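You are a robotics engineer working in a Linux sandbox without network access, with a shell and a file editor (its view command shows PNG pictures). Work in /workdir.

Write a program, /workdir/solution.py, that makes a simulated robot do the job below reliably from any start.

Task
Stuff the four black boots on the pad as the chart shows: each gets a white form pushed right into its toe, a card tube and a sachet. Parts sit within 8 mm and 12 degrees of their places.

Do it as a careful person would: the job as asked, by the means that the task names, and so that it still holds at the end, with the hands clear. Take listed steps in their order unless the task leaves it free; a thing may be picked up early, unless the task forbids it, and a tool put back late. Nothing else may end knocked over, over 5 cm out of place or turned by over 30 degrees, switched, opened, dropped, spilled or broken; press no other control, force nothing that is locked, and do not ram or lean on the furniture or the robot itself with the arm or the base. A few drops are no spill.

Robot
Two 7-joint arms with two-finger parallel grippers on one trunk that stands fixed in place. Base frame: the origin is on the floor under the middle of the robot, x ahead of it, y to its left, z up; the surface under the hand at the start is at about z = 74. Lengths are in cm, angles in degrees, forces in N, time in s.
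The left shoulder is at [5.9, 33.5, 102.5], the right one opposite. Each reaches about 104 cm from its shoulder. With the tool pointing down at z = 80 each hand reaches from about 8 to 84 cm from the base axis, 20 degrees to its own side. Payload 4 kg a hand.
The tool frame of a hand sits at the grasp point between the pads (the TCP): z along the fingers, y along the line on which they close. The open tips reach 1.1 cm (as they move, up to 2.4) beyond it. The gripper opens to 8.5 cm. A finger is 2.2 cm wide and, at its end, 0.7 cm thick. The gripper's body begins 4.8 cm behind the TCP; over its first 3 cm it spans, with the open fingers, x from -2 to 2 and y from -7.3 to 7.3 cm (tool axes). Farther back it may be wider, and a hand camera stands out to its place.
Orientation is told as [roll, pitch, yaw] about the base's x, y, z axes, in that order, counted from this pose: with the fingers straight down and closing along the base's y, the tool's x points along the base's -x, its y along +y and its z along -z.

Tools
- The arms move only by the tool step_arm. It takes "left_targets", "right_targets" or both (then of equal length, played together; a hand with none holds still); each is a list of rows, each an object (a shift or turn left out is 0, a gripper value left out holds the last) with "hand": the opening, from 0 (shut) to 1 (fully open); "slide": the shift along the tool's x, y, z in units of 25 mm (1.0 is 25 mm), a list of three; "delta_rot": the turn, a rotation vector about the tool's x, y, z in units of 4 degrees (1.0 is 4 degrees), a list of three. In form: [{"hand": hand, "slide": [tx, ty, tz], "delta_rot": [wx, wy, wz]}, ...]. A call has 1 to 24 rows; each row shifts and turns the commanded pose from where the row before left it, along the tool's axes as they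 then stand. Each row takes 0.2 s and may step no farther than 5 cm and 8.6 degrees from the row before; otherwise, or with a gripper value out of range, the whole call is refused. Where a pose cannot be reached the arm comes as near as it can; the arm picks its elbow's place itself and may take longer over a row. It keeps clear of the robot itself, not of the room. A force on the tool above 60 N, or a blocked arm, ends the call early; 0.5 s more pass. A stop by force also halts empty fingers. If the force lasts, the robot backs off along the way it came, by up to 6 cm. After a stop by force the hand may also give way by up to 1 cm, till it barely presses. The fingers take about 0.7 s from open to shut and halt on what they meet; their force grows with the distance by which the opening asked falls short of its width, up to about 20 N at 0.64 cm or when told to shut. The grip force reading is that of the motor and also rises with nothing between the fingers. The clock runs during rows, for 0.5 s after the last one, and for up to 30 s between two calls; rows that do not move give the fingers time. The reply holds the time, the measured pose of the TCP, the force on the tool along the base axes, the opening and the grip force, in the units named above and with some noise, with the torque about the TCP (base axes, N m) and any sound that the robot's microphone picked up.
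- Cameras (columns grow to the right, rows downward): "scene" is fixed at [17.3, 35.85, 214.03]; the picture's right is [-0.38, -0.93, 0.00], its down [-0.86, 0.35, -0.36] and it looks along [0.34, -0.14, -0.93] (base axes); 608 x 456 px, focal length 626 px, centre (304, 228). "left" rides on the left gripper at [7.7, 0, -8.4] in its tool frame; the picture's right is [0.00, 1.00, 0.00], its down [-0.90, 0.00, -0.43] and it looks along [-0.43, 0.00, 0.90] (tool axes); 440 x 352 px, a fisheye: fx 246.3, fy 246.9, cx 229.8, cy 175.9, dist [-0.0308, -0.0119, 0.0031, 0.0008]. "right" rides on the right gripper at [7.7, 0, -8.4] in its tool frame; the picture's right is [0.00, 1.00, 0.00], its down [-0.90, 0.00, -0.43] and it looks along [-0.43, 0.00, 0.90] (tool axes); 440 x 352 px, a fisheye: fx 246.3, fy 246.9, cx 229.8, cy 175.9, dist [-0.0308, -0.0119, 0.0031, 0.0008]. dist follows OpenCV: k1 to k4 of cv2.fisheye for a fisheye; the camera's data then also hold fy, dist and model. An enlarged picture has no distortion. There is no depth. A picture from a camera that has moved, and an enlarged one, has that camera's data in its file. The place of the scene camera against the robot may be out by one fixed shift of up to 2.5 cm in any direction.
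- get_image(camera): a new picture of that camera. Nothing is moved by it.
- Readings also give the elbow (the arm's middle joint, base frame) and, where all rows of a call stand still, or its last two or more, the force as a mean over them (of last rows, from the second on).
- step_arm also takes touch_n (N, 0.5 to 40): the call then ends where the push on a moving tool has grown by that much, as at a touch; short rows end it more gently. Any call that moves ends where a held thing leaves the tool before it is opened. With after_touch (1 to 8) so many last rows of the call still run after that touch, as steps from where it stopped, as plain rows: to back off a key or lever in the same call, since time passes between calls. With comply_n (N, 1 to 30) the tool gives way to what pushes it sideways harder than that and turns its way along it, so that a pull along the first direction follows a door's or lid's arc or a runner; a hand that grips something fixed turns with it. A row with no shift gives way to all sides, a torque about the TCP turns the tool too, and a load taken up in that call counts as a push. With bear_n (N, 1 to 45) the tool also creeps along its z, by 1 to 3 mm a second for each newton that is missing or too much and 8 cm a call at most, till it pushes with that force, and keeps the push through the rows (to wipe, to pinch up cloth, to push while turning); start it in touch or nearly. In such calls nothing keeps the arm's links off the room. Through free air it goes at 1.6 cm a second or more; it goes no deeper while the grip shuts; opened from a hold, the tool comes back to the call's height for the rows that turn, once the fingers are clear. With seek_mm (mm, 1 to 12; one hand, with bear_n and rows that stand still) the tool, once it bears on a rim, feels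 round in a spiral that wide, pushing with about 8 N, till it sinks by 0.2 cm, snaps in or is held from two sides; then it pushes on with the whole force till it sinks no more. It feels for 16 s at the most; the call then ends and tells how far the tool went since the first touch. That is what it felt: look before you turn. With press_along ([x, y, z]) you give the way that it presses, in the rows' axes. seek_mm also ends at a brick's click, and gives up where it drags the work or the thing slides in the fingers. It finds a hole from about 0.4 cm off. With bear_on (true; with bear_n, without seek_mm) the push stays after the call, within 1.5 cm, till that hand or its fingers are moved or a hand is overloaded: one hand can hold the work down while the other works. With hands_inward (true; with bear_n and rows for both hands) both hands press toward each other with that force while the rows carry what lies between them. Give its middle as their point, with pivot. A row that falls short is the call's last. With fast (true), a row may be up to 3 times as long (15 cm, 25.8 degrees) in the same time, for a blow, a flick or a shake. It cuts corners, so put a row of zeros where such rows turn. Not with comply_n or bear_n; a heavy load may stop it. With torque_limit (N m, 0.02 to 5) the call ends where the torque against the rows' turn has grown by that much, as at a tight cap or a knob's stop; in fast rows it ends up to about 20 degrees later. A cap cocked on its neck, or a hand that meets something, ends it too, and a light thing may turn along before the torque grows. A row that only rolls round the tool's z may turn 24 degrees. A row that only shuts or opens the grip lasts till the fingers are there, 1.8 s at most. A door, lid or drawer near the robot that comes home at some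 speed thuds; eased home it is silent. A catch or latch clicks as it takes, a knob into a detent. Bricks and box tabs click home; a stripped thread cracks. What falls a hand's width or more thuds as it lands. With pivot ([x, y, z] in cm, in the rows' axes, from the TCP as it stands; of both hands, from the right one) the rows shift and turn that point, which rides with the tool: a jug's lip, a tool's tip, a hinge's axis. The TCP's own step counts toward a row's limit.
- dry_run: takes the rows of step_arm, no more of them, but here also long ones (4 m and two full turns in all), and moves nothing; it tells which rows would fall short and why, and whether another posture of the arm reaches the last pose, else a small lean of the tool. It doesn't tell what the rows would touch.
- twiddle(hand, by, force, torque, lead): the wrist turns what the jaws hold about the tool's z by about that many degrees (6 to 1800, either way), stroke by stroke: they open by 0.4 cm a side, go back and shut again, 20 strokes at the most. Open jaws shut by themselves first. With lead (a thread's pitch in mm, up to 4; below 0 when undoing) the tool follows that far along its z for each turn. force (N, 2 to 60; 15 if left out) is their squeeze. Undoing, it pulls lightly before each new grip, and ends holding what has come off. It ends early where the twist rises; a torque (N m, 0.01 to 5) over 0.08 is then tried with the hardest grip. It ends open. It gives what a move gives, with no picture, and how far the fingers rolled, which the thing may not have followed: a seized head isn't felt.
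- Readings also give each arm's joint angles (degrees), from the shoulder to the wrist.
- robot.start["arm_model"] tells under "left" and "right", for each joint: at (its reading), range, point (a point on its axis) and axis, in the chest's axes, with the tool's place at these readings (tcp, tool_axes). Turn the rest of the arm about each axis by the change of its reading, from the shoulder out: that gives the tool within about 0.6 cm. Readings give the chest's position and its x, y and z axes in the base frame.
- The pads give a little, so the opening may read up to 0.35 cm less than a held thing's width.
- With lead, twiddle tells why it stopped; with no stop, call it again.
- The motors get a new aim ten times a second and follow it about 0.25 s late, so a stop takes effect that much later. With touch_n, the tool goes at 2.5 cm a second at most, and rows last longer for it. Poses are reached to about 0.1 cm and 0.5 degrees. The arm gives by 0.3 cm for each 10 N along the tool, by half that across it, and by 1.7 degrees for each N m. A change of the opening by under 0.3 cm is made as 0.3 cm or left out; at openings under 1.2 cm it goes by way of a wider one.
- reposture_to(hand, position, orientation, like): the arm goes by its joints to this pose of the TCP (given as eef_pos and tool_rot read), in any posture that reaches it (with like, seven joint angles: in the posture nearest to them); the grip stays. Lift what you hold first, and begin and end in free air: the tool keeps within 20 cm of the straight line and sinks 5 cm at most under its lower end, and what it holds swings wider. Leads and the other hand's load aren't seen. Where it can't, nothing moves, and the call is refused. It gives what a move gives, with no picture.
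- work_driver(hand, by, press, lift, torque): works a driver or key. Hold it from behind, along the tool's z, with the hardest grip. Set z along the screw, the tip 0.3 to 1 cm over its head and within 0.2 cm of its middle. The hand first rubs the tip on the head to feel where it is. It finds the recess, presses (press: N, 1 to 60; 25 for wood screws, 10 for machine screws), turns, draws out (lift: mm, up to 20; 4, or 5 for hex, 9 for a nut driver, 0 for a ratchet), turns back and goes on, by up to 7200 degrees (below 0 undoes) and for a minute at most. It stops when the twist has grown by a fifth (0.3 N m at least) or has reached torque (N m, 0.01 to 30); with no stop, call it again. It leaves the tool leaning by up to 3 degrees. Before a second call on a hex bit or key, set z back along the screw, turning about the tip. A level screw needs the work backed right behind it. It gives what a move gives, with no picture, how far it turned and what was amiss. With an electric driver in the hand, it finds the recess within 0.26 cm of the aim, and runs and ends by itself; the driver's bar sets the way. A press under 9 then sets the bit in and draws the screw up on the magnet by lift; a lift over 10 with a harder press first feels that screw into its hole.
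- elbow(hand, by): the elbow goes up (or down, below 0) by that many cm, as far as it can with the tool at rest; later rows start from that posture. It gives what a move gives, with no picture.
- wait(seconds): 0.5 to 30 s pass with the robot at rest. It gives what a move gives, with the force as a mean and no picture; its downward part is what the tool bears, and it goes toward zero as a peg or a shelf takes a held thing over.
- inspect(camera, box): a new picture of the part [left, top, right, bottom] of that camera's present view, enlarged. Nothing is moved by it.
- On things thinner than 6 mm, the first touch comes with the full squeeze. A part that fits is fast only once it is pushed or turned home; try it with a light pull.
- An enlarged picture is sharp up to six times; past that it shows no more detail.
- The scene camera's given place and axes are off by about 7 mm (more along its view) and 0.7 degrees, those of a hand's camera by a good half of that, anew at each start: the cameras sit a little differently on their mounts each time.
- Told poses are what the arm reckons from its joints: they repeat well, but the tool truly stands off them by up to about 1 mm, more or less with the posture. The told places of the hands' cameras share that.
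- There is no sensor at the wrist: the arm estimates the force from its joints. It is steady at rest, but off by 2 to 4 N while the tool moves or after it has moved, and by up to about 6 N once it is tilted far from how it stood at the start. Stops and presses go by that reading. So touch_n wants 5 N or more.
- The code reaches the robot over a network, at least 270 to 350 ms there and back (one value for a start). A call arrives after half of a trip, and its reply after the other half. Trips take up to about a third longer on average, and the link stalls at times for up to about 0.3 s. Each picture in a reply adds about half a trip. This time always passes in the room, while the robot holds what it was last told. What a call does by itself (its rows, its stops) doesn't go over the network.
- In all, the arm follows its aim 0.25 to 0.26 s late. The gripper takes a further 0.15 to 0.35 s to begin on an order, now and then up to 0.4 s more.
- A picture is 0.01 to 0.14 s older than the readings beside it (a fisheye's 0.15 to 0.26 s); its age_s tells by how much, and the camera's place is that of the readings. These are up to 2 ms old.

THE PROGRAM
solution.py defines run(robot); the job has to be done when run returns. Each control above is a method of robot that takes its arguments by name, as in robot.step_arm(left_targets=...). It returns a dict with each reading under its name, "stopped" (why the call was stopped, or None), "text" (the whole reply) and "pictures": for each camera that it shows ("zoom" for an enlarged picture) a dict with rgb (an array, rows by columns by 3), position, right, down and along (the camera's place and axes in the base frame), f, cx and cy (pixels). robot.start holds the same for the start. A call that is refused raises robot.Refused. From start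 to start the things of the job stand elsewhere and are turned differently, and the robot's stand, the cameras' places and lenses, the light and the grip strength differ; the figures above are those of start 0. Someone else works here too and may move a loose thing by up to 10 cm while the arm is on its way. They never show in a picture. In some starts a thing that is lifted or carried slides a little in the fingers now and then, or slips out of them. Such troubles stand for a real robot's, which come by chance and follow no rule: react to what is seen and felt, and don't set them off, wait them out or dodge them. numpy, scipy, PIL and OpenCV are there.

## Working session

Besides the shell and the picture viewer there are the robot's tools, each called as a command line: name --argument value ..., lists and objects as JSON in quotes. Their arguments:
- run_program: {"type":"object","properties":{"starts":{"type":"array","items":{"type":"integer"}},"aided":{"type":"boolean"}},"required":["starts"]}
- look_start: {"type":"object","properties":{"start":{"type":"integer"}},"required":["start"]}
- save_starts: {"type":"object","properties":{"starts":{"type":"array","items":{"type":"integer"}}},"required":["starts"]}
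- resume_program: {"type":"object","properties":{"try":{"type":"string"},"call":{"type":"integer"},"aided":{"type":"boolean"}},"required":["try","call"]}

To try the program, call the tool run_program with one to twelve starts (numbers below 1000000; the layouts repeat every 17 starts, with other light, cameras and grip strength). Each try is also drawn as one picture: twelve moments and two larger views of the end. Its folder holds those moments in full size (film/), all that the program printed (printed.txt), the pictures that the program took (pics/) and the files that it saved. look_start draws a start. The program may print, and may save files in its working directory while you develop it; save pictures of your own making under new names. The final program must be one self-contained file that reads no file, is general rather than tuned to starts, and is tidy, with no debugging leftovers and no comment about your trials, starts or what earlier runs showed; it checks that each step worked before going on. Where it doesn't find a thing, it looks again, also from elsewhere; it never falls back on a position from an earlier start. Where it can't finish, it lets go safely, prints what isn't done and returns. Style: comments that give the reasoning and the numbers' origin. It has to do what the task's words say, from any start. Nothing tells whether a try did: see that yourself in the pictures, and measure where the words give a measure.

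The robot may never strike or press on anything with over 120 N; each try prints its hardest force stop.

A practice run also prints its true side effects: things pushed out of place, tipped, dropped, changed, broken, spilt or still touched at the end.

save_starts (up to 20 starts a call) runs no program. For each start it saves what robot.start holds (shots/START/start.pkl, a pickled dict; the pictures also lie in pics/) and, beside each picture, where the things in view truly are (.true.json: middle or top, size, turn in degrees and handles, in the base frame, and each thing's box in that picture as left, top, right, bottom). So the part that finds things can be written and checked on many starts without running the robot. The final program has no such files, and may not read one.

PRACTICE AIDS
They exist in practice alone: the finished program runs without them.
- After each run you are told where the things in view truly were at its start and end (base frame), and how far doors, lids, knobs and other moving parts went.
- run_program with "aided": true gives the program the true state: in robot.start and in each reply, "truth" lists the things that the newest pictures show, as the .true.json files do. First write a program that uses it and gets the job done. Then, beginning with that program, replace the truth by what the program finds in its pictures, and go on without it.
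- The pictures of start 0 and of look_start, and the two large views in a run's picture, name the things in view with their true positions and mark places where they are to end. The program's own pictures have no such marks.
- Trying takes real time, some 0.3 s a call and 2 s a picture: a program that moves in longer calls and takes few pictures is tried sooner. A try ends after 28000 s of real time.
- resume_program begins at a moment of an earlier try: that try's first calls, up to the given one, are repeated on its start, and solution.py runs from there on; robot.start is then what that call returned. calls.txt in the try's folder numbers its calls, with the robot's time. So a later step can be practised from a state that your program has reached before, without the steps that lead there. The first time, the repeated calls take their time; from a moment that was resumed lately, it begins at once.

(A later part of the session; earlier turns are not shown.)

```bash
cd /workdir && cat src/d_view.py src/e_shapes.py
```

```text
# ---------------------------------------------------------------- pictures

CAMERA = shift(7.7, 0, -8.4) @ spin(-25.56 * Y) @ spin(90 * Z)  # the hand camera in the tool frame, as told
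PINHOLE = (1 / 3, 2 / 15, 17 / 315, 62 / 2835)  # an enlarged picture as a fisheye: the tangent's series


class View:
    """A hand camera's picture. The mount corrects the camera's told place; white is the table's colour."""

    def __init__(self, picture, gap, mount=np.eye(4), white=160.0):
        self.rgb, self.gap = picture["rgb"], gap
        axes = np.c_[picture["right"], picture["down"], picture["along"]]
        self.told = pose(Rotation.from_matrix(axes).as_matrix(), picture["position"])
        self.focal = np.array([picture["f"], picture.get("fy", picture["f"])])
        self.centre = np.array([picture["cx"], picture["cy"]])
        self.lens = np.r_[picture.get("dist", PINHOLE)[::-1], 1]
        self.adjust(mount, white)

    def adjust(self, mount, white):
        self.camera = self.told @ mount
        self.free = self.unhidden()
        # Tones put the table at 200; the square root evens out grain and contrast from black leather to white pulp.
        tone = 200 * np.sqrt((self.rgb + 2.0) / white)
        grey = tone.mean(-1, keepdims=True)
        self.tone = np.float32(gaussian_filter(grey, (0.7, 0.7, 0)) + gaussian_filter(tone - grey, (1.1, 1.1, 0)))

    @property
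    def eye(self):
        return self.camera[:3, 3]

    def project(self, points):
        p = (points - self.eye) @ self.camera[:3, :3]
        r = np.hypot(p[..., 0], p[..., 1]) + 1e-9
        angle = np.minimum(np.arctan2(r, p[..., 2]), 1.4)
        return self.centre + self.focal * p[..., :2] * (angle * np.polyval(self.lens, angle ** 2) / r)[..., None]

    def rays(self, pixels):
        """Unit rays in the camera's own axes."""
        q = (pixels - self.centre) / self.focal
        r = angle = norm(q)[..., None] + 1e-9
        for _ in range(8):
            angle = r / np.polyval(self.lens, angle ** 2)
        return np.concatenate([np.sin(angle) * q / r, np.cos(angle)], -1)

    def unhidden(self):
        """The pixels that show the room: not the hand, the picture's border or the fisheye's black corners."""
        mask = np.zeros(self.rgb.shape[:2], np.uint8)
        cv2.circle(mask, tuple(self.centre.astype(int).tolist()), 238, 1, -1)
        mask[:2] = mask[-2:] = mask[:, :2] = mask[:, -2:] = 0
        g, r = self.gap / 2, tip_reach(self.gap)
        pieces = [[(1.1, g, r), (1.1, g + 0.7, r), (1.1, g + 1.35, r - 1.1), (1.1, g, r - 3.8), (1.1, g + 1.35, r - 3.8)],
                  [(1.4, g, r - 3.7), (1.4, g + 2, r - 3.7), (1.4, g + 3.3, r - 4.6), (1.95, 0.3, -6.5),
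                   (1.95, g + 0.1, r - 4.2), (1.4, 6.5 + 0.22 * g, -6.3), (2.0, 5, -8)],
                  [(2.1, 0, -4.7), (2.1, 2.5, -4.7), (2.1, 4, -8), (2.1, 0, -8)]]
        for piece, side in itertools.product(pieces, (-1, 1)):
            corners = np.vstack([np.multiply(piece, (front, side, 1)) for front in (-1, 1)])
            pixels = self.project(put(self.told @ inv(CAMERA), corners))
            cv2.fillConvexPoly(mask, cv2.convexHull(pixels.round().astype(np.int32)), 0)
        return cv2.erode(mask, np.ones((5, 5), np.uint8)) > 0

    def behind(self, points):
        """The same view without what a convex thing with these points hides."""
        view, hidden = copy.copy(self), np.zeros(self.free.shape, np.uint8)
        cv2.fillConvexPoly(hidden, cv2.convexHull(self.project(points).round().astype(np.int32)), 1)
        view.free = self.free & (cv2.dilate(hidden, np.ones((11, 11), np.uint8)) == 0)
        return view

    def shows(self, pixels):
        u, v = np.moveaxis(pixels.round().astype(int), -1, 0)
        return self.free[v.clip(0, self.free.shape[0] - 1), u.clip(0, self.free.shape[1] - 1)]

    def sample(self, pixels):
        q = pixels.astype(np.float32).reshape(len(pixels), -1, 2)
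        return cv2.remap(self.tone, q, None, cv2.INTER_LINEAR, borderMode=cv2.BORDER_REPLICATE).reshape(
            *pixels.shape[:-1], 3)


# Things are found by their outlines. An outline is an array of edge elements, each four vectors: a point, the
# edge's direction, a step to one side (as far as the colour there holds), and a cue: how that side differs,
# as weights on the red, green and blue tones. The weights bring a usual edge to a contrast of 5 to 20.
LIGHTER, EITHER = np.full(3, 1 / 3), np.zeros(3)
BLUER = np.array([-1.5, 0, 1.5])  # pulp is 3 % bluer than the table, in shadow too
BROWNER = -0.2 * BLUER


def pulp_colour(tone):
    """From 0 to 1. Blue less red is about 0 on the table, 4 to 5 on a form and over 8 on the chart."""
    blue = tone[..., 2] - tone[..., 0]
    return np.interp(blue, (0, 3.2, 6.3, 8.5), (0, 1, 1, 0)) * np.interp(tone[..., 1], (120, 150), (0, 1))


def outline(points, side, cue, along=None):
    points = np.asarray(points, float)
    along = np.gradient(points, axis=0) if along is None else along
    return np.stack(np.broadcast_arrays(points, unit(along), side, cue), 1)


def segment(a, b, side, cue, n=6):
    return outline(np.linspace(a, b, n + 2)[1:-1], side, cue)


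def carried(M, edges):
    out = edges.copy()
    out[:, :3] = edges[:, :3] @ M[:3, :3].T
    out[:, 0] += M[:3, 3]
    return out


def seen_as(shape, M, view):
    """shape(eye) gives the outline that an eye sees, both in the thing's own frame."""
    return shape(put(inv(M), view.eye))


def in_picture(view, edges):
    """The elements' pixels, and unit steps along them and across them toward their cue's side."""
    point, along, side, _ = edges.transpose(1, 0, 2)
    at = view.project(point)
    along = unit(view.project(point + 0.05 * along) - at)
    across = along[:, ::-1] * (1, -1)
    return at, along, across * np.where(dot(view.project(point + 0.1 * side) - at, across) < 0, -1, 1)[:, None]


def contrast(view, cue, a, b, along=np.zeros((1, 1, 2))):
    """How far the tones at the pixels a differ from those at b as the cues say (elements by rows)."""
    step = np.mean([view.sample(a + d) - view.sample(b + d) for d in along], 0)
    return np.where(cue.any(1)[:, None], dot(step, cue[:, None]), abs(step.mean(-1))) * (view.shows(a) & view.shows(b))


def find_edges(view, edges, reach):
    """For each element the nearest clear edge in the picture: its normal, its pixel and a weight (0: none)."""
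    at, along, across = in_picture(view, edges)
    offsets = np.arange(-reach, reach + 0.1, 0.5)
    a, b = (at[:, None] + (offsets + k)[:, None] * across[:, None] for k in (1, -1))
    found = contrast(view, edges[:, 3], a, b, [k * along[:, None] for k in (-1.5, 0, 1.5)])
    before, peak, after, offsets = found[:, :-2], found[:, 1:-1], found[:, 2:], offsets[1:-1]
    weight = np.where((peak >= before) & (peak > after) & (peak > 1.5), peak / (abs(peak) + 6), 0)  # grain: up to 1.5
    best = (weight * np.exp(-0.7 * (offsets / reach) ** 2)).argmax(1)
    before, peak, after, weight = (a[np.arange(len(best)), best] for a in (before, peak, after, weight))
    offset = offsets[best] + 0.25 * np.clip((after - before) / (2 * peak - before - after + 1e-6), -1, 1)
    return across, at + offset[:, None] * across, weight * view.shows(at)


def search(shape, views, attitudes, middle, extent, step, colour):
    """Slide a shape over a grid round the middle (x, y) in each attitude. Gives (score, pose), the best first."""
    grid = np.array(list(itertools.product(*(np.arange(-e, e + 0.01, step) for e in extent), [0]))) + (*middle[:2], 0)
    blocks = np.unique((grid - grid[0]) // 12, axis=0, return_inverse=True)[1].ravel()  # an outline holds over 12 cm
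    total, count = np.zeros((2, len(attitudes), len(grid)))
    for (k, A), view, block in itertools.product(enumerate(attitudes), views, range(blocks.max() + 1)):
        spots = grid[blocks == block]
        edges = carried(A, seen_as(shape, shift(*spots.mean(0)) @ A, view))
        edges = edges[edges[:, 3].any(1) & (norm(edges[:, 2]) > 0.25)]
        edges = edges[::1 + len(edges) // 45]
        if len(edges):
            a, b = (view.project(spots[:, None] + edges[:, 0] + sign * edges[:, 2]) for sign in (1, -1))
            shown, a, b = view.shows(a) & view.shows(b), view.sample(a), view.sample(b)
            agrees = colour(a) - colour(b) if colour else np.clip(dot(a - b, edges[:, 3]) / 4, -1, 1)
            worth = 0.03 + unit(view.eye - spots - edges[:, 0].mean(0))[:, 2] ** 8  # from above, less is hidden
            total[k, blocks == block] += worth * (shown * agrees).mean(1)
            count[k, blocks == block] += worth * shown.mean(1)
    scores = total / (count + 0.06)  # a glimpse counts for less than a full view
    found, best = [], scores.max(0)
    while best.max() > 0.1 and len(found) < 12:
        i = best.argmax()
        found.append((best[i], shift(*grid[i]) @ attitudes[scores[:, i].argmax()]))
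        best[norm(grid - grid[i]) < 4] = 0
    return found


def fit(shape, views, guess, spread, pivot):
    """Move a shape's outline onto the edges in the views. Gives its pose and how well it then matches.

    spread says how far the thing may be from the guess, in cm along and degrees about the pivot's axes.
    """
    scale, rest = np.diag(spread)[np.nonzero(spread)], inv(pivot) @ guess

    def placed(x):
        change, M = x @ scale, np.tile(np.eye(4), (*x.shape[:-1], 1, 1))
        M[..., :3, :3], M[..., :3, 3] = Rotation.from_rotvec(change[..., 3:], degrees=True).as_matrix(), change[..., :3]
        return pivot @ M @ rest

    def outlines(M):
        seen = [(view, seen_as(shape, M, view)) for view in views]
        return [(view, edges) for view, edges in seen if len(edges)]

    def settle(x):
        for reach in (5, 3, 2):
            M = placed(x)
            seen = [(view, edges[:, 0], *find_edges(view, carried(M, edges), reach)) for view, edges in outlines(M)]

            def misses(dx):
                M = placed(x + dx)
                return np.concatenate([weight * dot(view.project(put(M, points)) - pixels, across)
                                       for view, points, across, pixels, weight in seen] + [0.4 * (x + dx)])

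            x = x + least_squares(misses, 0 * x, loss="cauchy", f_scale=reach / 6, max_nfev=10).x
        return placed(x), match(shape, views, placed(x))

    # Shadows and seams give false edges, so the whole range is tried roughly before the best places are settled.
    tries = np.random.default_rng(0).uniform(-1.2, 1.2, (min(3000, 40 ** len(scale)), len(scale)))
    poses, rough = placed(tries), np.zeros(len(tries))
    for view, edges in outlines(guess):
        edges = edges[::1 + len(edges) // 70]
        across = 2 * in_picture(view, carried(guess, edges))[2][:, None]
        at = view.project((poses[:, :3, :3] @ edges[:, 0].T + poses[:, :3, 3:]).transpose(2, 0, 1))
        found = contrast(view, edges[:, 3], at + across, at - across)
        rough += (found / (abs(found) + 10)).mean(0)
    starts = [0 * tries[0]]
    for _ in range(3):
        starts.append(tries[rough.argmax()])
        rough[norm(tries - starts[-1]) < 0.35] = -9
    return max(map(settle, starts), key=lambda result: result[1])


def match(shape, views, M):
    """How well the pictures bear out the shape at this pose, from 0 to 1."""
    scores = []
    for view in views:
        edges = carried(M, seen_as(shape, M, view))
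        if len(edges):
            across, pixels, weight = find_edges(view, edges, 2.5)
            at = view.project(edges[:, 0])
            scores += list((np.minimum(2 * weight, 1) * np.exp(-dot(at - pixels, across) ** 2 / 2))[view.shows(at)])
    return sum(scores) / max(len(scores), 16)


def pad_edges():
    """The edges of the open hand's pads as its own camera sees them, in the tool frame."""
    face, tip = 4.26, tip_reach(OPEN)
    inner, outer, root = face + 0.11, face + 0.635, tip - 3.74  # the light plate behind the dark rubber
    edges = np.vstack([segment((1.1, inner, tip - 0.3), (1.1, inner, root), Y, LIGHTER, 8),
                       segment((1.1, outer, tip - 1.4), (1.1, outer, root), -Y, LIGHTER),
                       segment((1.1, inner, root), (1.1, outer, root), Z, LIGHTER, 4),
                       segment((-1.1, face, tip - 0.3), (-1.1, face, root), -X, LIGHTER, 8),
                       segment((1, face, tip), (-1, face, tip), Z, LIGHTER)])
    return np.vstack([edges, carried(np.diag([1, -1, 1, 1]), edges)])


def matched_rays(views):
    """Rows of two views' numbers and their rays to a feature that both show."""
    sift = cv2.SIFT_create(contrastThreshold=0.02, enable_precise_upscale=True)
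    found, pairs = [], []
    for view in views:
        grey = cv2.cvtColor(view.rgb, cv2.COLOR_RGB2GRAY)
        grey = cv2.resize(grey, None, fx=2, fy=2, interpolation=cv2.INTER_CUBIC)
        keys, looks = sift.detectAndCompute(grey, view.free.astype(np.uint8).repeat(2, 0).repeat(2, 1))
        found.append((view.rays(np.array([k.pt for k in keys]).reshape(-1, 2) / 2 - 0.25), looks))
    for i, j in itertools.combinations(range(len(views)), 2):
        if norm(views[i].eye - views[j].eye) > 3 and min(len(found[i][0]), len(found[j][0])) > 2:
            for a, b in cv2.BFMatcher().knnMatch(found[i][1], found[j][1], k=2):
                if a.distance < 0.7 * b.distance:
                    pairs.append([i, j, *found[i][0][a.queryIdx], *found[j][0][a.trainIdx]])
    return np.array(pairs).reshape(-1, 8)


def calibrate(views):
    """A camera's true seat on its mount and the table's colour in it, from several views with the hand open.

    Rays to a far feature must meet, which settles the camera's turn; the finger pads must show where they are,
    which settles its place.
    """
    pairs, told = matched_rays(views), np.array([view.told for view in views])
    mount = lambda x: shift(*x[:3]) @ spin(x[3:])

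    def ray_misses(x, pairs):
        A, B = ((told @ mount(x))[pairs[:, k].astype(int)] for k in (0, 1))
        a, b = dot(A[:, :3, :3], pairs[:, None, 2:5]), dot(B[:, :3, :3], pairs[:, None, 5:])
        across_a, across_b = (np.cross(B[:, :3, 3] - A[:, :3, 3], ray) for ray in (a, b))
        return views[0].focal[0] * dot(across_a, b) / np.hypot(norm(across_a), norm(across_b))  # pixels

    hand = copy.copy(views[0])  # in the mean of all views only the fingers stay sharp
    hand.tone, hand.free = np.mean([view.tone for view in views], 0), np.ones_like(hand.free)
    pads = carried(hand.told @ inv(CAMERA), pad_edges())
    x = np.zeros(6)
    for limit, reach in ((6, 0), (2, 0), (1.5, 3), (1, 2)):  # pixels
        good = pairs[abs(ray_misses(x, pairs)) < limit]
        hand.camera = hand.told @ mount(x)
        if reach == 3:  # the pads may be 25 pixels from where they are expected, so they are searched for first
            moved = fit(lambda eye: pads, [hand], np.eye(4), (0.6, 0.6, 0.6, 0, 0, 0), hand.told)[0]
            x[:3] -= moved[:3, 3] @ hand.told[:3, :3]
            hand.camera = hand.told @ mount(x)
        across, pixels, weight = find_edges(hand, pads, max(reach, 2))

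        def misses(x):
            hand.camera = hand.told @ mount(x)
            on_pads = (reach > 0) * weight * dot(hand.project(pads[:, 0]) - pixels, across)
            # The rays' errors go together (they are the arm's), so their number must not outvote the pads.
            return np.r_[ray_misses(x, good) * min(1, 10 / np.sqrt(len(good) + 1)), on_pads, 0.5 * x]

        x = least_squares(misses, x, loss="soft_l1", f_scale=0.3).x
    return mount(x), table_colour(views)


def table_colour(views):
    """The commonest light colour on a grid over the table."""
    grid = np.array(list(itertools.product(range(34, 90), range(-60, 80), [TABLE])))
    colours = []
    for view in views:
        pixels = view.project(grid)
        u, v = pixels[view.shows(pixels)].round().astype(int).T
        colours.append(gaussian_filter(view.rgb + 2.0, (1.5, 1.5, 0))[v, u])
    colours = np.vstack(colours)
    colours = colours[colours[:, 1] > 0.7 * np.percentile(colours[:, 1], 85)]
    blue = colours[:, 2] / colours[:, 0]
    for width in (0.06, 0.03, 0.015, 0.015):
        alike = abs(blue - np.median(blue)) < width
        colours, blue = colours[alike], blue[alike]
    return colours.mean(0)


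# ---------------------------------------------------------------- the things' shapes, measured in pictures

def ring(a, b, z, side, cue, n=36):
    """An ellipse round the z axis; side is the step outward."""
    t = np.arange(n) * 360 / n
    along = np.c_[-a * sin(t), b * cos(t), 0 * t]
    return outline(np.c_[a * cos(t), b * sin(t), z + 0 * t], side * unit(np.cross(along, Z)), cue, along)


# A form is a thin shell, open below and behind. Its frame lies on the table, x toward the tip. Each rib, from the
# cut rear edge to the tip, gives the x and z of its feet, the x and z of its crest, and its half width.
RIBS = [(-2.5, 0.2, -8.0, 9.35, 3.33), (-1.15, 0.2, -4.6, 6.35, 3.23), (1.0, 0.25, -1.3, 4.55, 3.13),
        (3.5, 0.25, 3.5, 3.8, 2.9), (5.45, 0.3, 6.55, 2.95, 2.7), (6.3, 0.35, 7.9, 0.5, 2.4)]


def form_surface():
    foot_x, foot_z, crest_x, crest_z, width = PchipInterpolator(range(6), RIBS)(np.linspace(0, 5, 21)).T[..., None]
    t = np.linspace(2, 178, 31)
    aside, rise = np.sign(cos(t)) * abs(cos(t)) ** 0.87, sin(t) ** 0.87  # a little squarer than an ellipse
    return np.stack([foot_x + (crest_x - foot_x) * rise ** 0.53, width * aside, foot_z + (crest_z - foot_z) * rise], -1)


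FORM = form_surface()
FORM_NORMALS = unit(np.cross(np.gradient(FORM, axis=1), np.gradient(FORM, axis=0)))


def form_outline(eye):
    sight = unit(eye - FORM)
    facing, forward = dot(FORM_NORMALS, sight), unit(np.gradient(FORM, axis=0))
    points, inward, along = [], [], []
    for f, S, N in ((facing, FORM, FORM_NORMALS), (facing.T, FORM.swapaxes(0, 1), FORM_NORMALS.swapaxes(0, 1))):
        i, j = np.nonzero(f[:, 1:] * f[:, :-1] < 0)  # where the surface turns away
        s = (f[i, j] / (f[i, j] - f[i, j + 1]))[:, None]
        points.append(S[i, j] + s * (S[i, j + 1] - S[i, j]))
        inward.append(-N[i, j] - s * (N[i, j + 1] - N[i, j]))
        along.append(np.cross(inward[-1], eye - points[-1]))
    outside, below = facing > 0, eye[2] < 0
    cut = dot(forward[0], sight[0]) < -0.3  # where the rear edge shows its brown cut face
    for where, into, shown in ((np.s_[:, 0], FORM[:, 1] - FORM[:, 0], outside[:, 0] != below),
                               (np.s_[:, -1], FORM[:, -2] - FORM[:, -1], outside[:, -1] != below),
                               (np.s_[-1, ::2], -forward[-1, ::2], outside[-1, ::2] != below),
                               (np.s_[0], forward[0], (outside[0] | below) & ~cut)):
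        points.append(FORM[where][shown])
        inward.append(into[shown])
        along.append(np.gradient(FORM[where], axis=0)[shown])
    points, inward, along = np.vstack(points), unit(np.vstack(inward)), np.vstack(along)
    cut &= outside[0] | (dot(eye - FORM[0, 15], (-0.88, 0, -0.47)) > -0.5 * abs(eye[1]))  # the eye is behind the rear edge
    rear, out, round_ = FORM[0][cut], FORM_NORMALS[0][cut], np.gradient(FORM[0], axis=0)[cut]
    return np.vstack([outline(points, 1.5 * inward, BLUER, along), outline(points, 0.5 * inward, EITHER, along),
                      outline(rear, -0.1 * out, BROWNER - LIGHTER / 2, round_)])


def boot_rim(out, side):
    """A line round a boot's mouth, so far outside the middle of its piping. It rises toward both ends.

    A boot's frame lies under the middle of its length, at floor level, x toward the toe.
    """
    rim = ring(6.06 + out, 3.73 + out, 91.02, side, LIGHTER, 48)
    c = rim[:, 0, 0] / (6.06 + out)
    rim[:, 0] += np.c_[-6.85 + 0 * c, 0 * c, 0.74 * c ** 2 + 0.35 * c]
    return rim[c > -0.99]


TAB = np.vstack([segment((-12.67, 0.67 * k, 92), (-13.13, 0.67 * k, 93.9), 0.3 * k * Y, LIGHTER, 4) for k in (-1, 1)]
                + [segment((-13.13, -0.67, 93.9), (-13.13, 0.67, 93.9), 0.2 * (Z - X), LIGHTER, 3)])
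MOUTH = np.vstack([boot_rim(0, 0.6), TAB])
TUBE_OUT, TUBE_IN, TUBE_LONG = 2.76, 2.485, 16.0
TUBE_END = np.vstack([ring(2.8, 2.8, TUBE_LONG, -0.1, EITHER), ring(2.47, 2.47, TUBE_LONG, 0.1, LIGHTER)])  # in a boot


def tube_outline(eye):
    """A tube's frame lies in its lower end."""
    edges = []
    for z, facing in ((0, eye[2] < 0), (TUBE_LONG, eye[2] > TUBE_LONG)):
        outer = ring(TUBE_OUT, TUBE_OUT, z, -0.4, BROWNER, 28)
        near = dot(eye[:2] - outer[:, 0, :2], outer[:, 0, :2]) > 0
        if facing:
            outer[near, 2] /= 4
            outer[near, 3] = LIGHTER  # the cut end against the wall
            far = ring(TUBE_IN, TUBE_IN, TUBE_LONG - z, 0.2, EITHER, 28)  # as far as it shows through the bore
            through = eye + (far[:, 0] - eye) * (z - eye[2]) / (TUBE_LONG - z - eye[2])
            edges += [outer, ring(TUBE_IN, TUBE_IN, z, 0.1, LIGHTER, 28), far[norm(through[:, :2]) < TUBE_IN - 0.15]]
        else:
            outer[:, 2] = 0.4 * np.sign(TUBE_LONG / 2 - z) * Z
            edges.append(outer[near])
    away = norm(eye[:2])
    for k in (-1, 1) if away > TUBE_OUT + 1 else ():
        a = np.degrees(np.arctan2(eye[1], eye[0]) + k * np.arccos(TUBE_OUT / away))
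        out = np.array([cos(a), sin(a), 0])
        edges.append(segment(TUBE_OUT * out, TUBE_OUT * out + TUBE_LONG * Z, -0.6 * out, BROWNER, 13))
    return np.vstack(edges)


SLOTS = [(x, y) for x in (-3.58, 3.58) for y in (-2.46, 2.46)]


def rack_outline(eye):
    """The rack's frame lies on the table, x along its slots."""
    a, b, top = 6.95, 4.47, 2.16
    edges = []
    for x, y in SLOTS:
        mirror = np.diag([np.sign(x), np.sign(y), 1, 1])
        end, flank = np.where(put(mirror, eye)[:2] > (a, b), 0, top)  # of a side that shows, the foot is the outline
        quarter = [segment((a, 0, end), (a, b, end), -0.6 * X, BROWNER, 4), segment((0, b, flank), (a, b, flank), -0.6 * Y, BROWNER, 6)]
        edges += [carried(mirror, e) for e in quarter]
        for k in (-1, 1):
            edges += [segment((x - 2.13, y + 0.5 * k, top), (x + 2.13, y + 0.5 * k, top), 0.1 * k * Y, LIGHTER, 4),
                      segment((x + 2.13 * k, y - 0.5, top), (x + 2.13 * k, y + 0.5, top), 0.1 * k * X, LIGHTER, 2)]
    return np.vstack(edges)


def sachet_outline(eye):
    """A sachet is a pillow of 4 x 0.8 x 5.2 cm. Its frame lies in its lower seam, x along that."""
    corners = np.array([(-2, 0, 0), (2, 0, 0), (2, 0, 5.2), (-2, 0, 5.2)])
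    edges = np.vstack([segment(corners[i - 1], corners[i], 0.5 * unit(corners[i - 2] - corners[i - 1]), BLUER, 8)
                       for i in range(4)])
    return edges if abs(unit(eye - 2.6 * Z)[1]) > 0.25 else edges[:0]  # edge-on it has no outline of use
```

```bash
cd /workdir && cat src/f_things.py src/g_grips.py
```

```text
# ---------------------------------------------------------------- the things

def turned(rest, yaws):
    return [spin(yaw * Z) @ rest for yaw in yaws]


def resting(height, roll=0, pitch=0):
    return shift(z=TABLE + height) @ spin(pitch * Y) @ spin(roll * X)


class Thing:
    """Something on the table. Its class tells how it looks and lies, and how much room it takes."""
    shape = colour = None
    standing, fallen = [], []  # attitudes: the usual ones, and groups of those in which it may land if dropped
    wobble = 0  # degrees by which it may lie off a fallen attitude
    middle, hull, apart = (0, 0, 0), None, 0  # points in its own frame; two finds nearer than apart are one thing
    hint, sure = 0.5, 0.5  # the search score worth a fit, and the match that settles it: above those of false finds

    def __init__(self, M):
        self.pose, self.score = M, 0
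        self.grip = self.in_hand = self.taken_at = None

    @property
    def name(self):
        return type(self).__name__.lower()

    @property
    def centre(self):
        return put(self.pose, self.middle)

    @property
    def upright(self):
        return self.pose[2, 2] > 0.97

    def columns(self):
        points = put(self.pose, self.hull)
        return np.c_[points[:, :2], np.full(len(points), 0.4), points[:, 2]]

    def refit(self, views, spread=1.0):
        """Follow the thing to where the views show it. False if they do not show it nearby."""
        turn = 0 if self.upright and len(self.standing) == 1 else 6 * spread
        tilt = 0 if self.upright or len(views) < 2 else self.wobble  # one view tells no depth
        M, self.score = fit(self.shape, views, self.pose, (spread, spread, tilt / 20, tilt, tilt, turn), shift(*self.centre))
        if self.score >= self.sure:
            self.pose = M
        return self.score >= self.sure


class Form(Thing):
    shape, colour = staticmethod(form_outline), staticmethod(pulp_colour)
    standing = turned(resting(0), range(-45, 46, 15))
    # On its feet, on its back or on either side. It is much alike from both ends, so each way round is a group.
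    fallen = [turned(rest, range(yaw, yaw + 180, 15)) for yaw in (-90, 90)
              for rest in (resting(0), resting(5.4, 180, 23), resting(4.5, 132, 16), resting(4.5, -132, 16))]
    wobble, middle, hull, apart = 5, (0, 0, 3), FORM[::4, ::5].reshape(-1, 3), 6
    hint, sure = 0.33, 0.36


class Tube(Thing):
    shape = staticmethod(tube_outline)
    standing = [resting(0)]
    fallen = [standing, turned(resting(TUBE_OUT, 0, 90) @ shift(z=-8), range(0, 180, 12))]
    middle, apart = (0, 0, 8), 5
    hull = np.array([(2.6 * cos(a), 2.6 * sin(a), z) for a in range(0, 360, 30) for z in (0, 4, 8, 12, 16)])
    hint = 0.4

    def columns(self):
        return np.insert(put(self.pose, [TUBE_LONG * Z]), 2, 2.9, 1) if self.upright else super().columns()

    def alike(self):
        """The poses that are the same as its own."""
        return [self.pose @ end @ spin(yaw * Z) for end in (np.eye(4), shift(z=TUBE_LONG) @ spin(180 * X)) for yaw in YAWS]


class Sachet(Thing):
    shape = staticmethod(sachet_outline)
    # Flat on the table or the rack, propped against the rack, or on edge: in its slot, aslant in it, on the table.
    fallen = [turned(resting(height, roll, pitch) @ shift(z=-2.6), range(0, turn, 15)) for height, roll, pitch, turn in
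              ((0.4, 90, 0, 180), (2.6, 90, 0, 180), (1.5, 60, 0, 360), (3.05, 0, 0, 180), (3.7, 0, 45, 360), (2, 0, 90, 180))]
    wobble, middle, apart = 12, (0, 0, 2.6), 2.5
    hull = np.array(list(itertools.product((-1.8, -0.6, 0.6, 1.8), [0], (0.2, 2.6, 5.2))))

    def alike(self):
        return [self.pose @ end @ spin(yaw * Z) for end in (np.eye(4), shift(z=5.2) @ spin(180 * X)) for yaw in (0, 180)]


class Rack(Thing):
    shape = staticmethod(rack_outline)
    standing = turned(resting(0), range(0, 180, 12))
    fallen = [standing]
    middle, apart = (0, 0, 2), 8
    hull = np.array(list(itertools.product(np.linspace(-6.8, 6.8, 9), np.linspace(-4.3, 4.3, 6), [2.2])))
    hint, sure = 0.6, 0.47

    def sachets(self, view):
        """The sachets in the slots: a slot with none shows dark wood."""
        pixels = view.project(put(self.pose, [[(x + d, y, 2.4) for d in (-0.8, 0, 0.8)] for x, y in SLOTS]))
        tone = view.sample(pixels).mean(1)
        filled = (tone[:, 2] - tone[:, 0] > -14) & (tone[:, 1] > 130) & view.shows(pixels).all(1)
        return [Sachet(self.pose @ shift(x, y, 0.45)) for (x, y), there in zip(SLOTS, filled) if there]


HEEL = shift(-8.28, 0, 77.85) @ spin(1.65 * Y)  # a tube's place in a boot: the insole slopes forward a little


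def tongue_height(x):
    """The top of a form's tongue sinks as the form slides down from the heel into the toe."""
    return np.interp(x, (-10.2, -8.8, -6.5, -3.9), (87.7, 87.15, 86.4, 85.95))


class Boot(Thing):
    shape = staticmethod(lambda eye: MOUTH)
    standing = turned(np.eye(4), range(-30, 31, 15))
    middle, apart = (-6.85, 0, 91), 8
    hint = 0.55

    def __init__(self, M):
        super().__init__(M)
        self.mark, self.tube, self.nudges = None, None, 0

    def columns(self):
        # x, radius and top of the shaft, the pull tab and the vamp
        own = np.array([(-6.6, 3.9, 90.9), (-9.3, 3.3, 91.3), (-3.9, 3.3, 91.3), (-11.5, 1.5, 91.4), (-13, 0.8, 94.1),
                        (1, 4.7, 85), (6, 5, 82), (9, 4.5, 81)])
        return np.c_[put(self.pose, own[:, :1] * X)[:, :2], own[:, 1:]]

    def sharpen(self, view):
        """Against a light ground the piping shows its outer edge, against a dark one its inner edge or both."""
        light = view.sample(view.project(put(self.pose, boot_rim(0.7, 1)[:, :1]))).mean((1, 2)) > 145
        edges = np.vstack([boot_rim(0.08, 1)[light], boot_rim(-0.09, 1)[~light], boot_rim(0.18, -1)[~light], TAB])
        self.pose = fit(lambda eye: edges, [view], self.pose, (0.3, 0.3, 0, 0, 0, 2), shift(*self.centre))[0]

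    def tongue(self, view):
        """The x of a form's rear edge in the boot: a step from dark to light along its middle. None if there is none."""
        x = np.arange(-11.5, -2.4, 0.05)
        line = np.c_[x, 0 * x, tongue_height(x)]
        tone = view.sample(view.project(put(self.pose, [line + y * Y for y in (-0.8, -0.4, 0, 0.4, 0.8)]))).mean((0, 2))
        step = tone[12:] - tone[:-12]  # 60 or more at a tongue, under 20 in an empty boot
        self.step = step.max()
        return np.average(x[6:-6], weights=np.maximum(step - 0.8 * step.max(), 0)) if step.max() > 35 else None

    def see_tube(self, view):
        """Note where a tube's upper end shows in the boot. False if none does."""
        M, score = fit(lambda eye: TUBE_END, [view], self.pose @ HEEL, (1.6, 0.8, 0.4, 0, 0, 0), self.pose)
        self.tube_score = score
        self.tube = Tube(M) if score > 0.6 else None  # 0.9 or more with a tube, up to 0.45 without
        return self.tube is not None

    def sachet_aside(self, zoom):
        """How far a sachet's top is from the tube's axis, as a vector. None if the tube is empty.

        Deep in the tube a sachet is a dim bar. The print on the insole is as bright, but it has gaps.
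        """
        along, across = np.meshgrid(np.linspace(-1.3, 1.3, 14), np.linspace(-1.5, 1.5, 31))
        bars = []
        for M in turned(np.eye(4), range(0, 180, 10)):
            grid = put(self.tube.pose @ M, np.stack([along, across, 4.45 + 0 * along], -1))
            line = np.percentile(gaussian_filter(zoom.sample(zoom.project(grid)).mean(-1), 1), 25, axis=1)
            bars.append((line.max() - np.percentile(line, 30), across[line.argmax(), 0] * (self.tube.pose @ M)[:3, 1]))
        brightness, aside = max(bars, key=first)
        self.bar = brightness
        return aside if brightness > 9 else None


def spot(kind, views, middle, extent, groups=None):
    """The things of a kind that the views show within the extent round the middle, the surest first."""
    things = []
    for attitudes in groups or [kind.standing]:
        for score, M in search(kind.shape, views, attitudes, middle, extent, 0.9, kind.colour):
            thing = kind(M)
            showing = [view for view in views if view.shows(view.project(thing.centre))]
            showing.sort(key=lambda view: -unit(view.eye - thing.centre)[2])
            if score > kind.hint and showing and thing.refit(showing[:3], 1.2):
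                things.append(thing)
    found = []
    for thing in sorted(things, key=lambda thing: -thing.score):
        if all(norm(thing.centre - other.centre) > kind.apart for other in found):
            found.append(thing)
    return found


# ---------------------------------------------------------------- grips

class Grip(NamedTuple):
    pose: np.ndarray  # of the tool in the thing's frame
    opening: float  # the gap to come with
    squeeze: float  # the gap asked for
    widths: tuple  # between which the gap reads when the thing is held
    release: float  # the gap to let go with
    dislike: float = 0  # in units of merit


def pinch(M, opening=2.6, dislike=0):
    """A firm hold on a thin wall, with the pads 2 cm over its edge; M lies 1 cm inside of that edge."""
    return Grip(M @ shift(z=-1.4), opening, 0, (0.25, 1.3), 1.6, dislike)


def axes_along(z, y):
    y = unit(y - dot(y, z) * z)
    return np.c_[np.cross(y, z), y, z]


def tongue_pinch(roll, lean, side):
    """A form's tongue is part of a cylinder that slopes by 44 degrees. The fingers come from behind and aside."""
    along, out = np.array([cos(44), 0, -sin(44)]), np.array([sin(44), 0, cos(44)])
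    normal, round_ = cos(roll) * out + sin(roll) * Y, cos(roll) * Y - sin(roll) * out
    middle = np.array([-7.9, 0, 9.45]) - 3.9 * out + 3.65 * normal + (lean / 90 + cos(lean)) * along
    return pose(axes_along(cos(lean) * along - sin(lean) * round_, side * normal), middle)


def wall_pinch(i, lean, side):
    """Anywhere on the form's rear edge, at its point i."""
    normal, edge = FORM_NORMALS[0, i], unit(FORM[0, i + 1] - FORM[0, i - 1])
    inward = unit(np.cross(edge, normal) * np.sign(np.cross(edge, normal)[0]))
    return pose(axes_along(cos(lean) * inward + sin(lean) * edge, side * normal), FORM[0, i] + inward)


TONGUE_GRIPS = [pinch(tongue_pinch(*angles), dislike=0.7 * k) for k, angles in
                enumerate(((18, 30, -1), (20, 35, -1), (15, 25, -1), (20, 40, -1), (18, 30, 1), (20, 35, 1)))]
WALL_GRIPS = [pinch(wall_pinch(i, lean, side), 3.2, abs(lean) / 25)
              for i in (1, 2, 4, 7, 10, 20, 23, 26, 28, 29) for lean in range(-45, 46, 15) for side in (-1, 1)]
# A tube stands 2 cm out of a boot, so the pads go just under its end. Asking for 0.4 cm less than its width gives
# about 11 N. The steep tilts serve for a tube that lies.
TUBE_GRIPS = [Grip(shift(z=15.3) @ pointing(0, tilt) @ shift(z=-0.85), 8, 5.1, (5.18, 5.9), 6.8, abs(tilt - 20) / 15)
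              for tilt in (20, 10, 30, 40, 0, 50, 58, -50, -58)]
# A sachet is taken by its faces; only one that lies flat is taken by its edges.
SACHET_GRIPS = [Grip(shift(z=4.3) @ pointing(0, tilt) @ shift(z=-1.4), 3, 0, (0.4, 1.2), 1.8, tilt / 8) for tilt in (0, 15, 30, 45)]
SACHET_GRIPS += [Grip(shift(0, 0.75 * np.sign(tilt), 4) @ pointing(90, tilt) @ shift(z=-1.9), 5.6, 3.7, (3.75, 4.4), 5, 8)
                 for tilt in ()]
```

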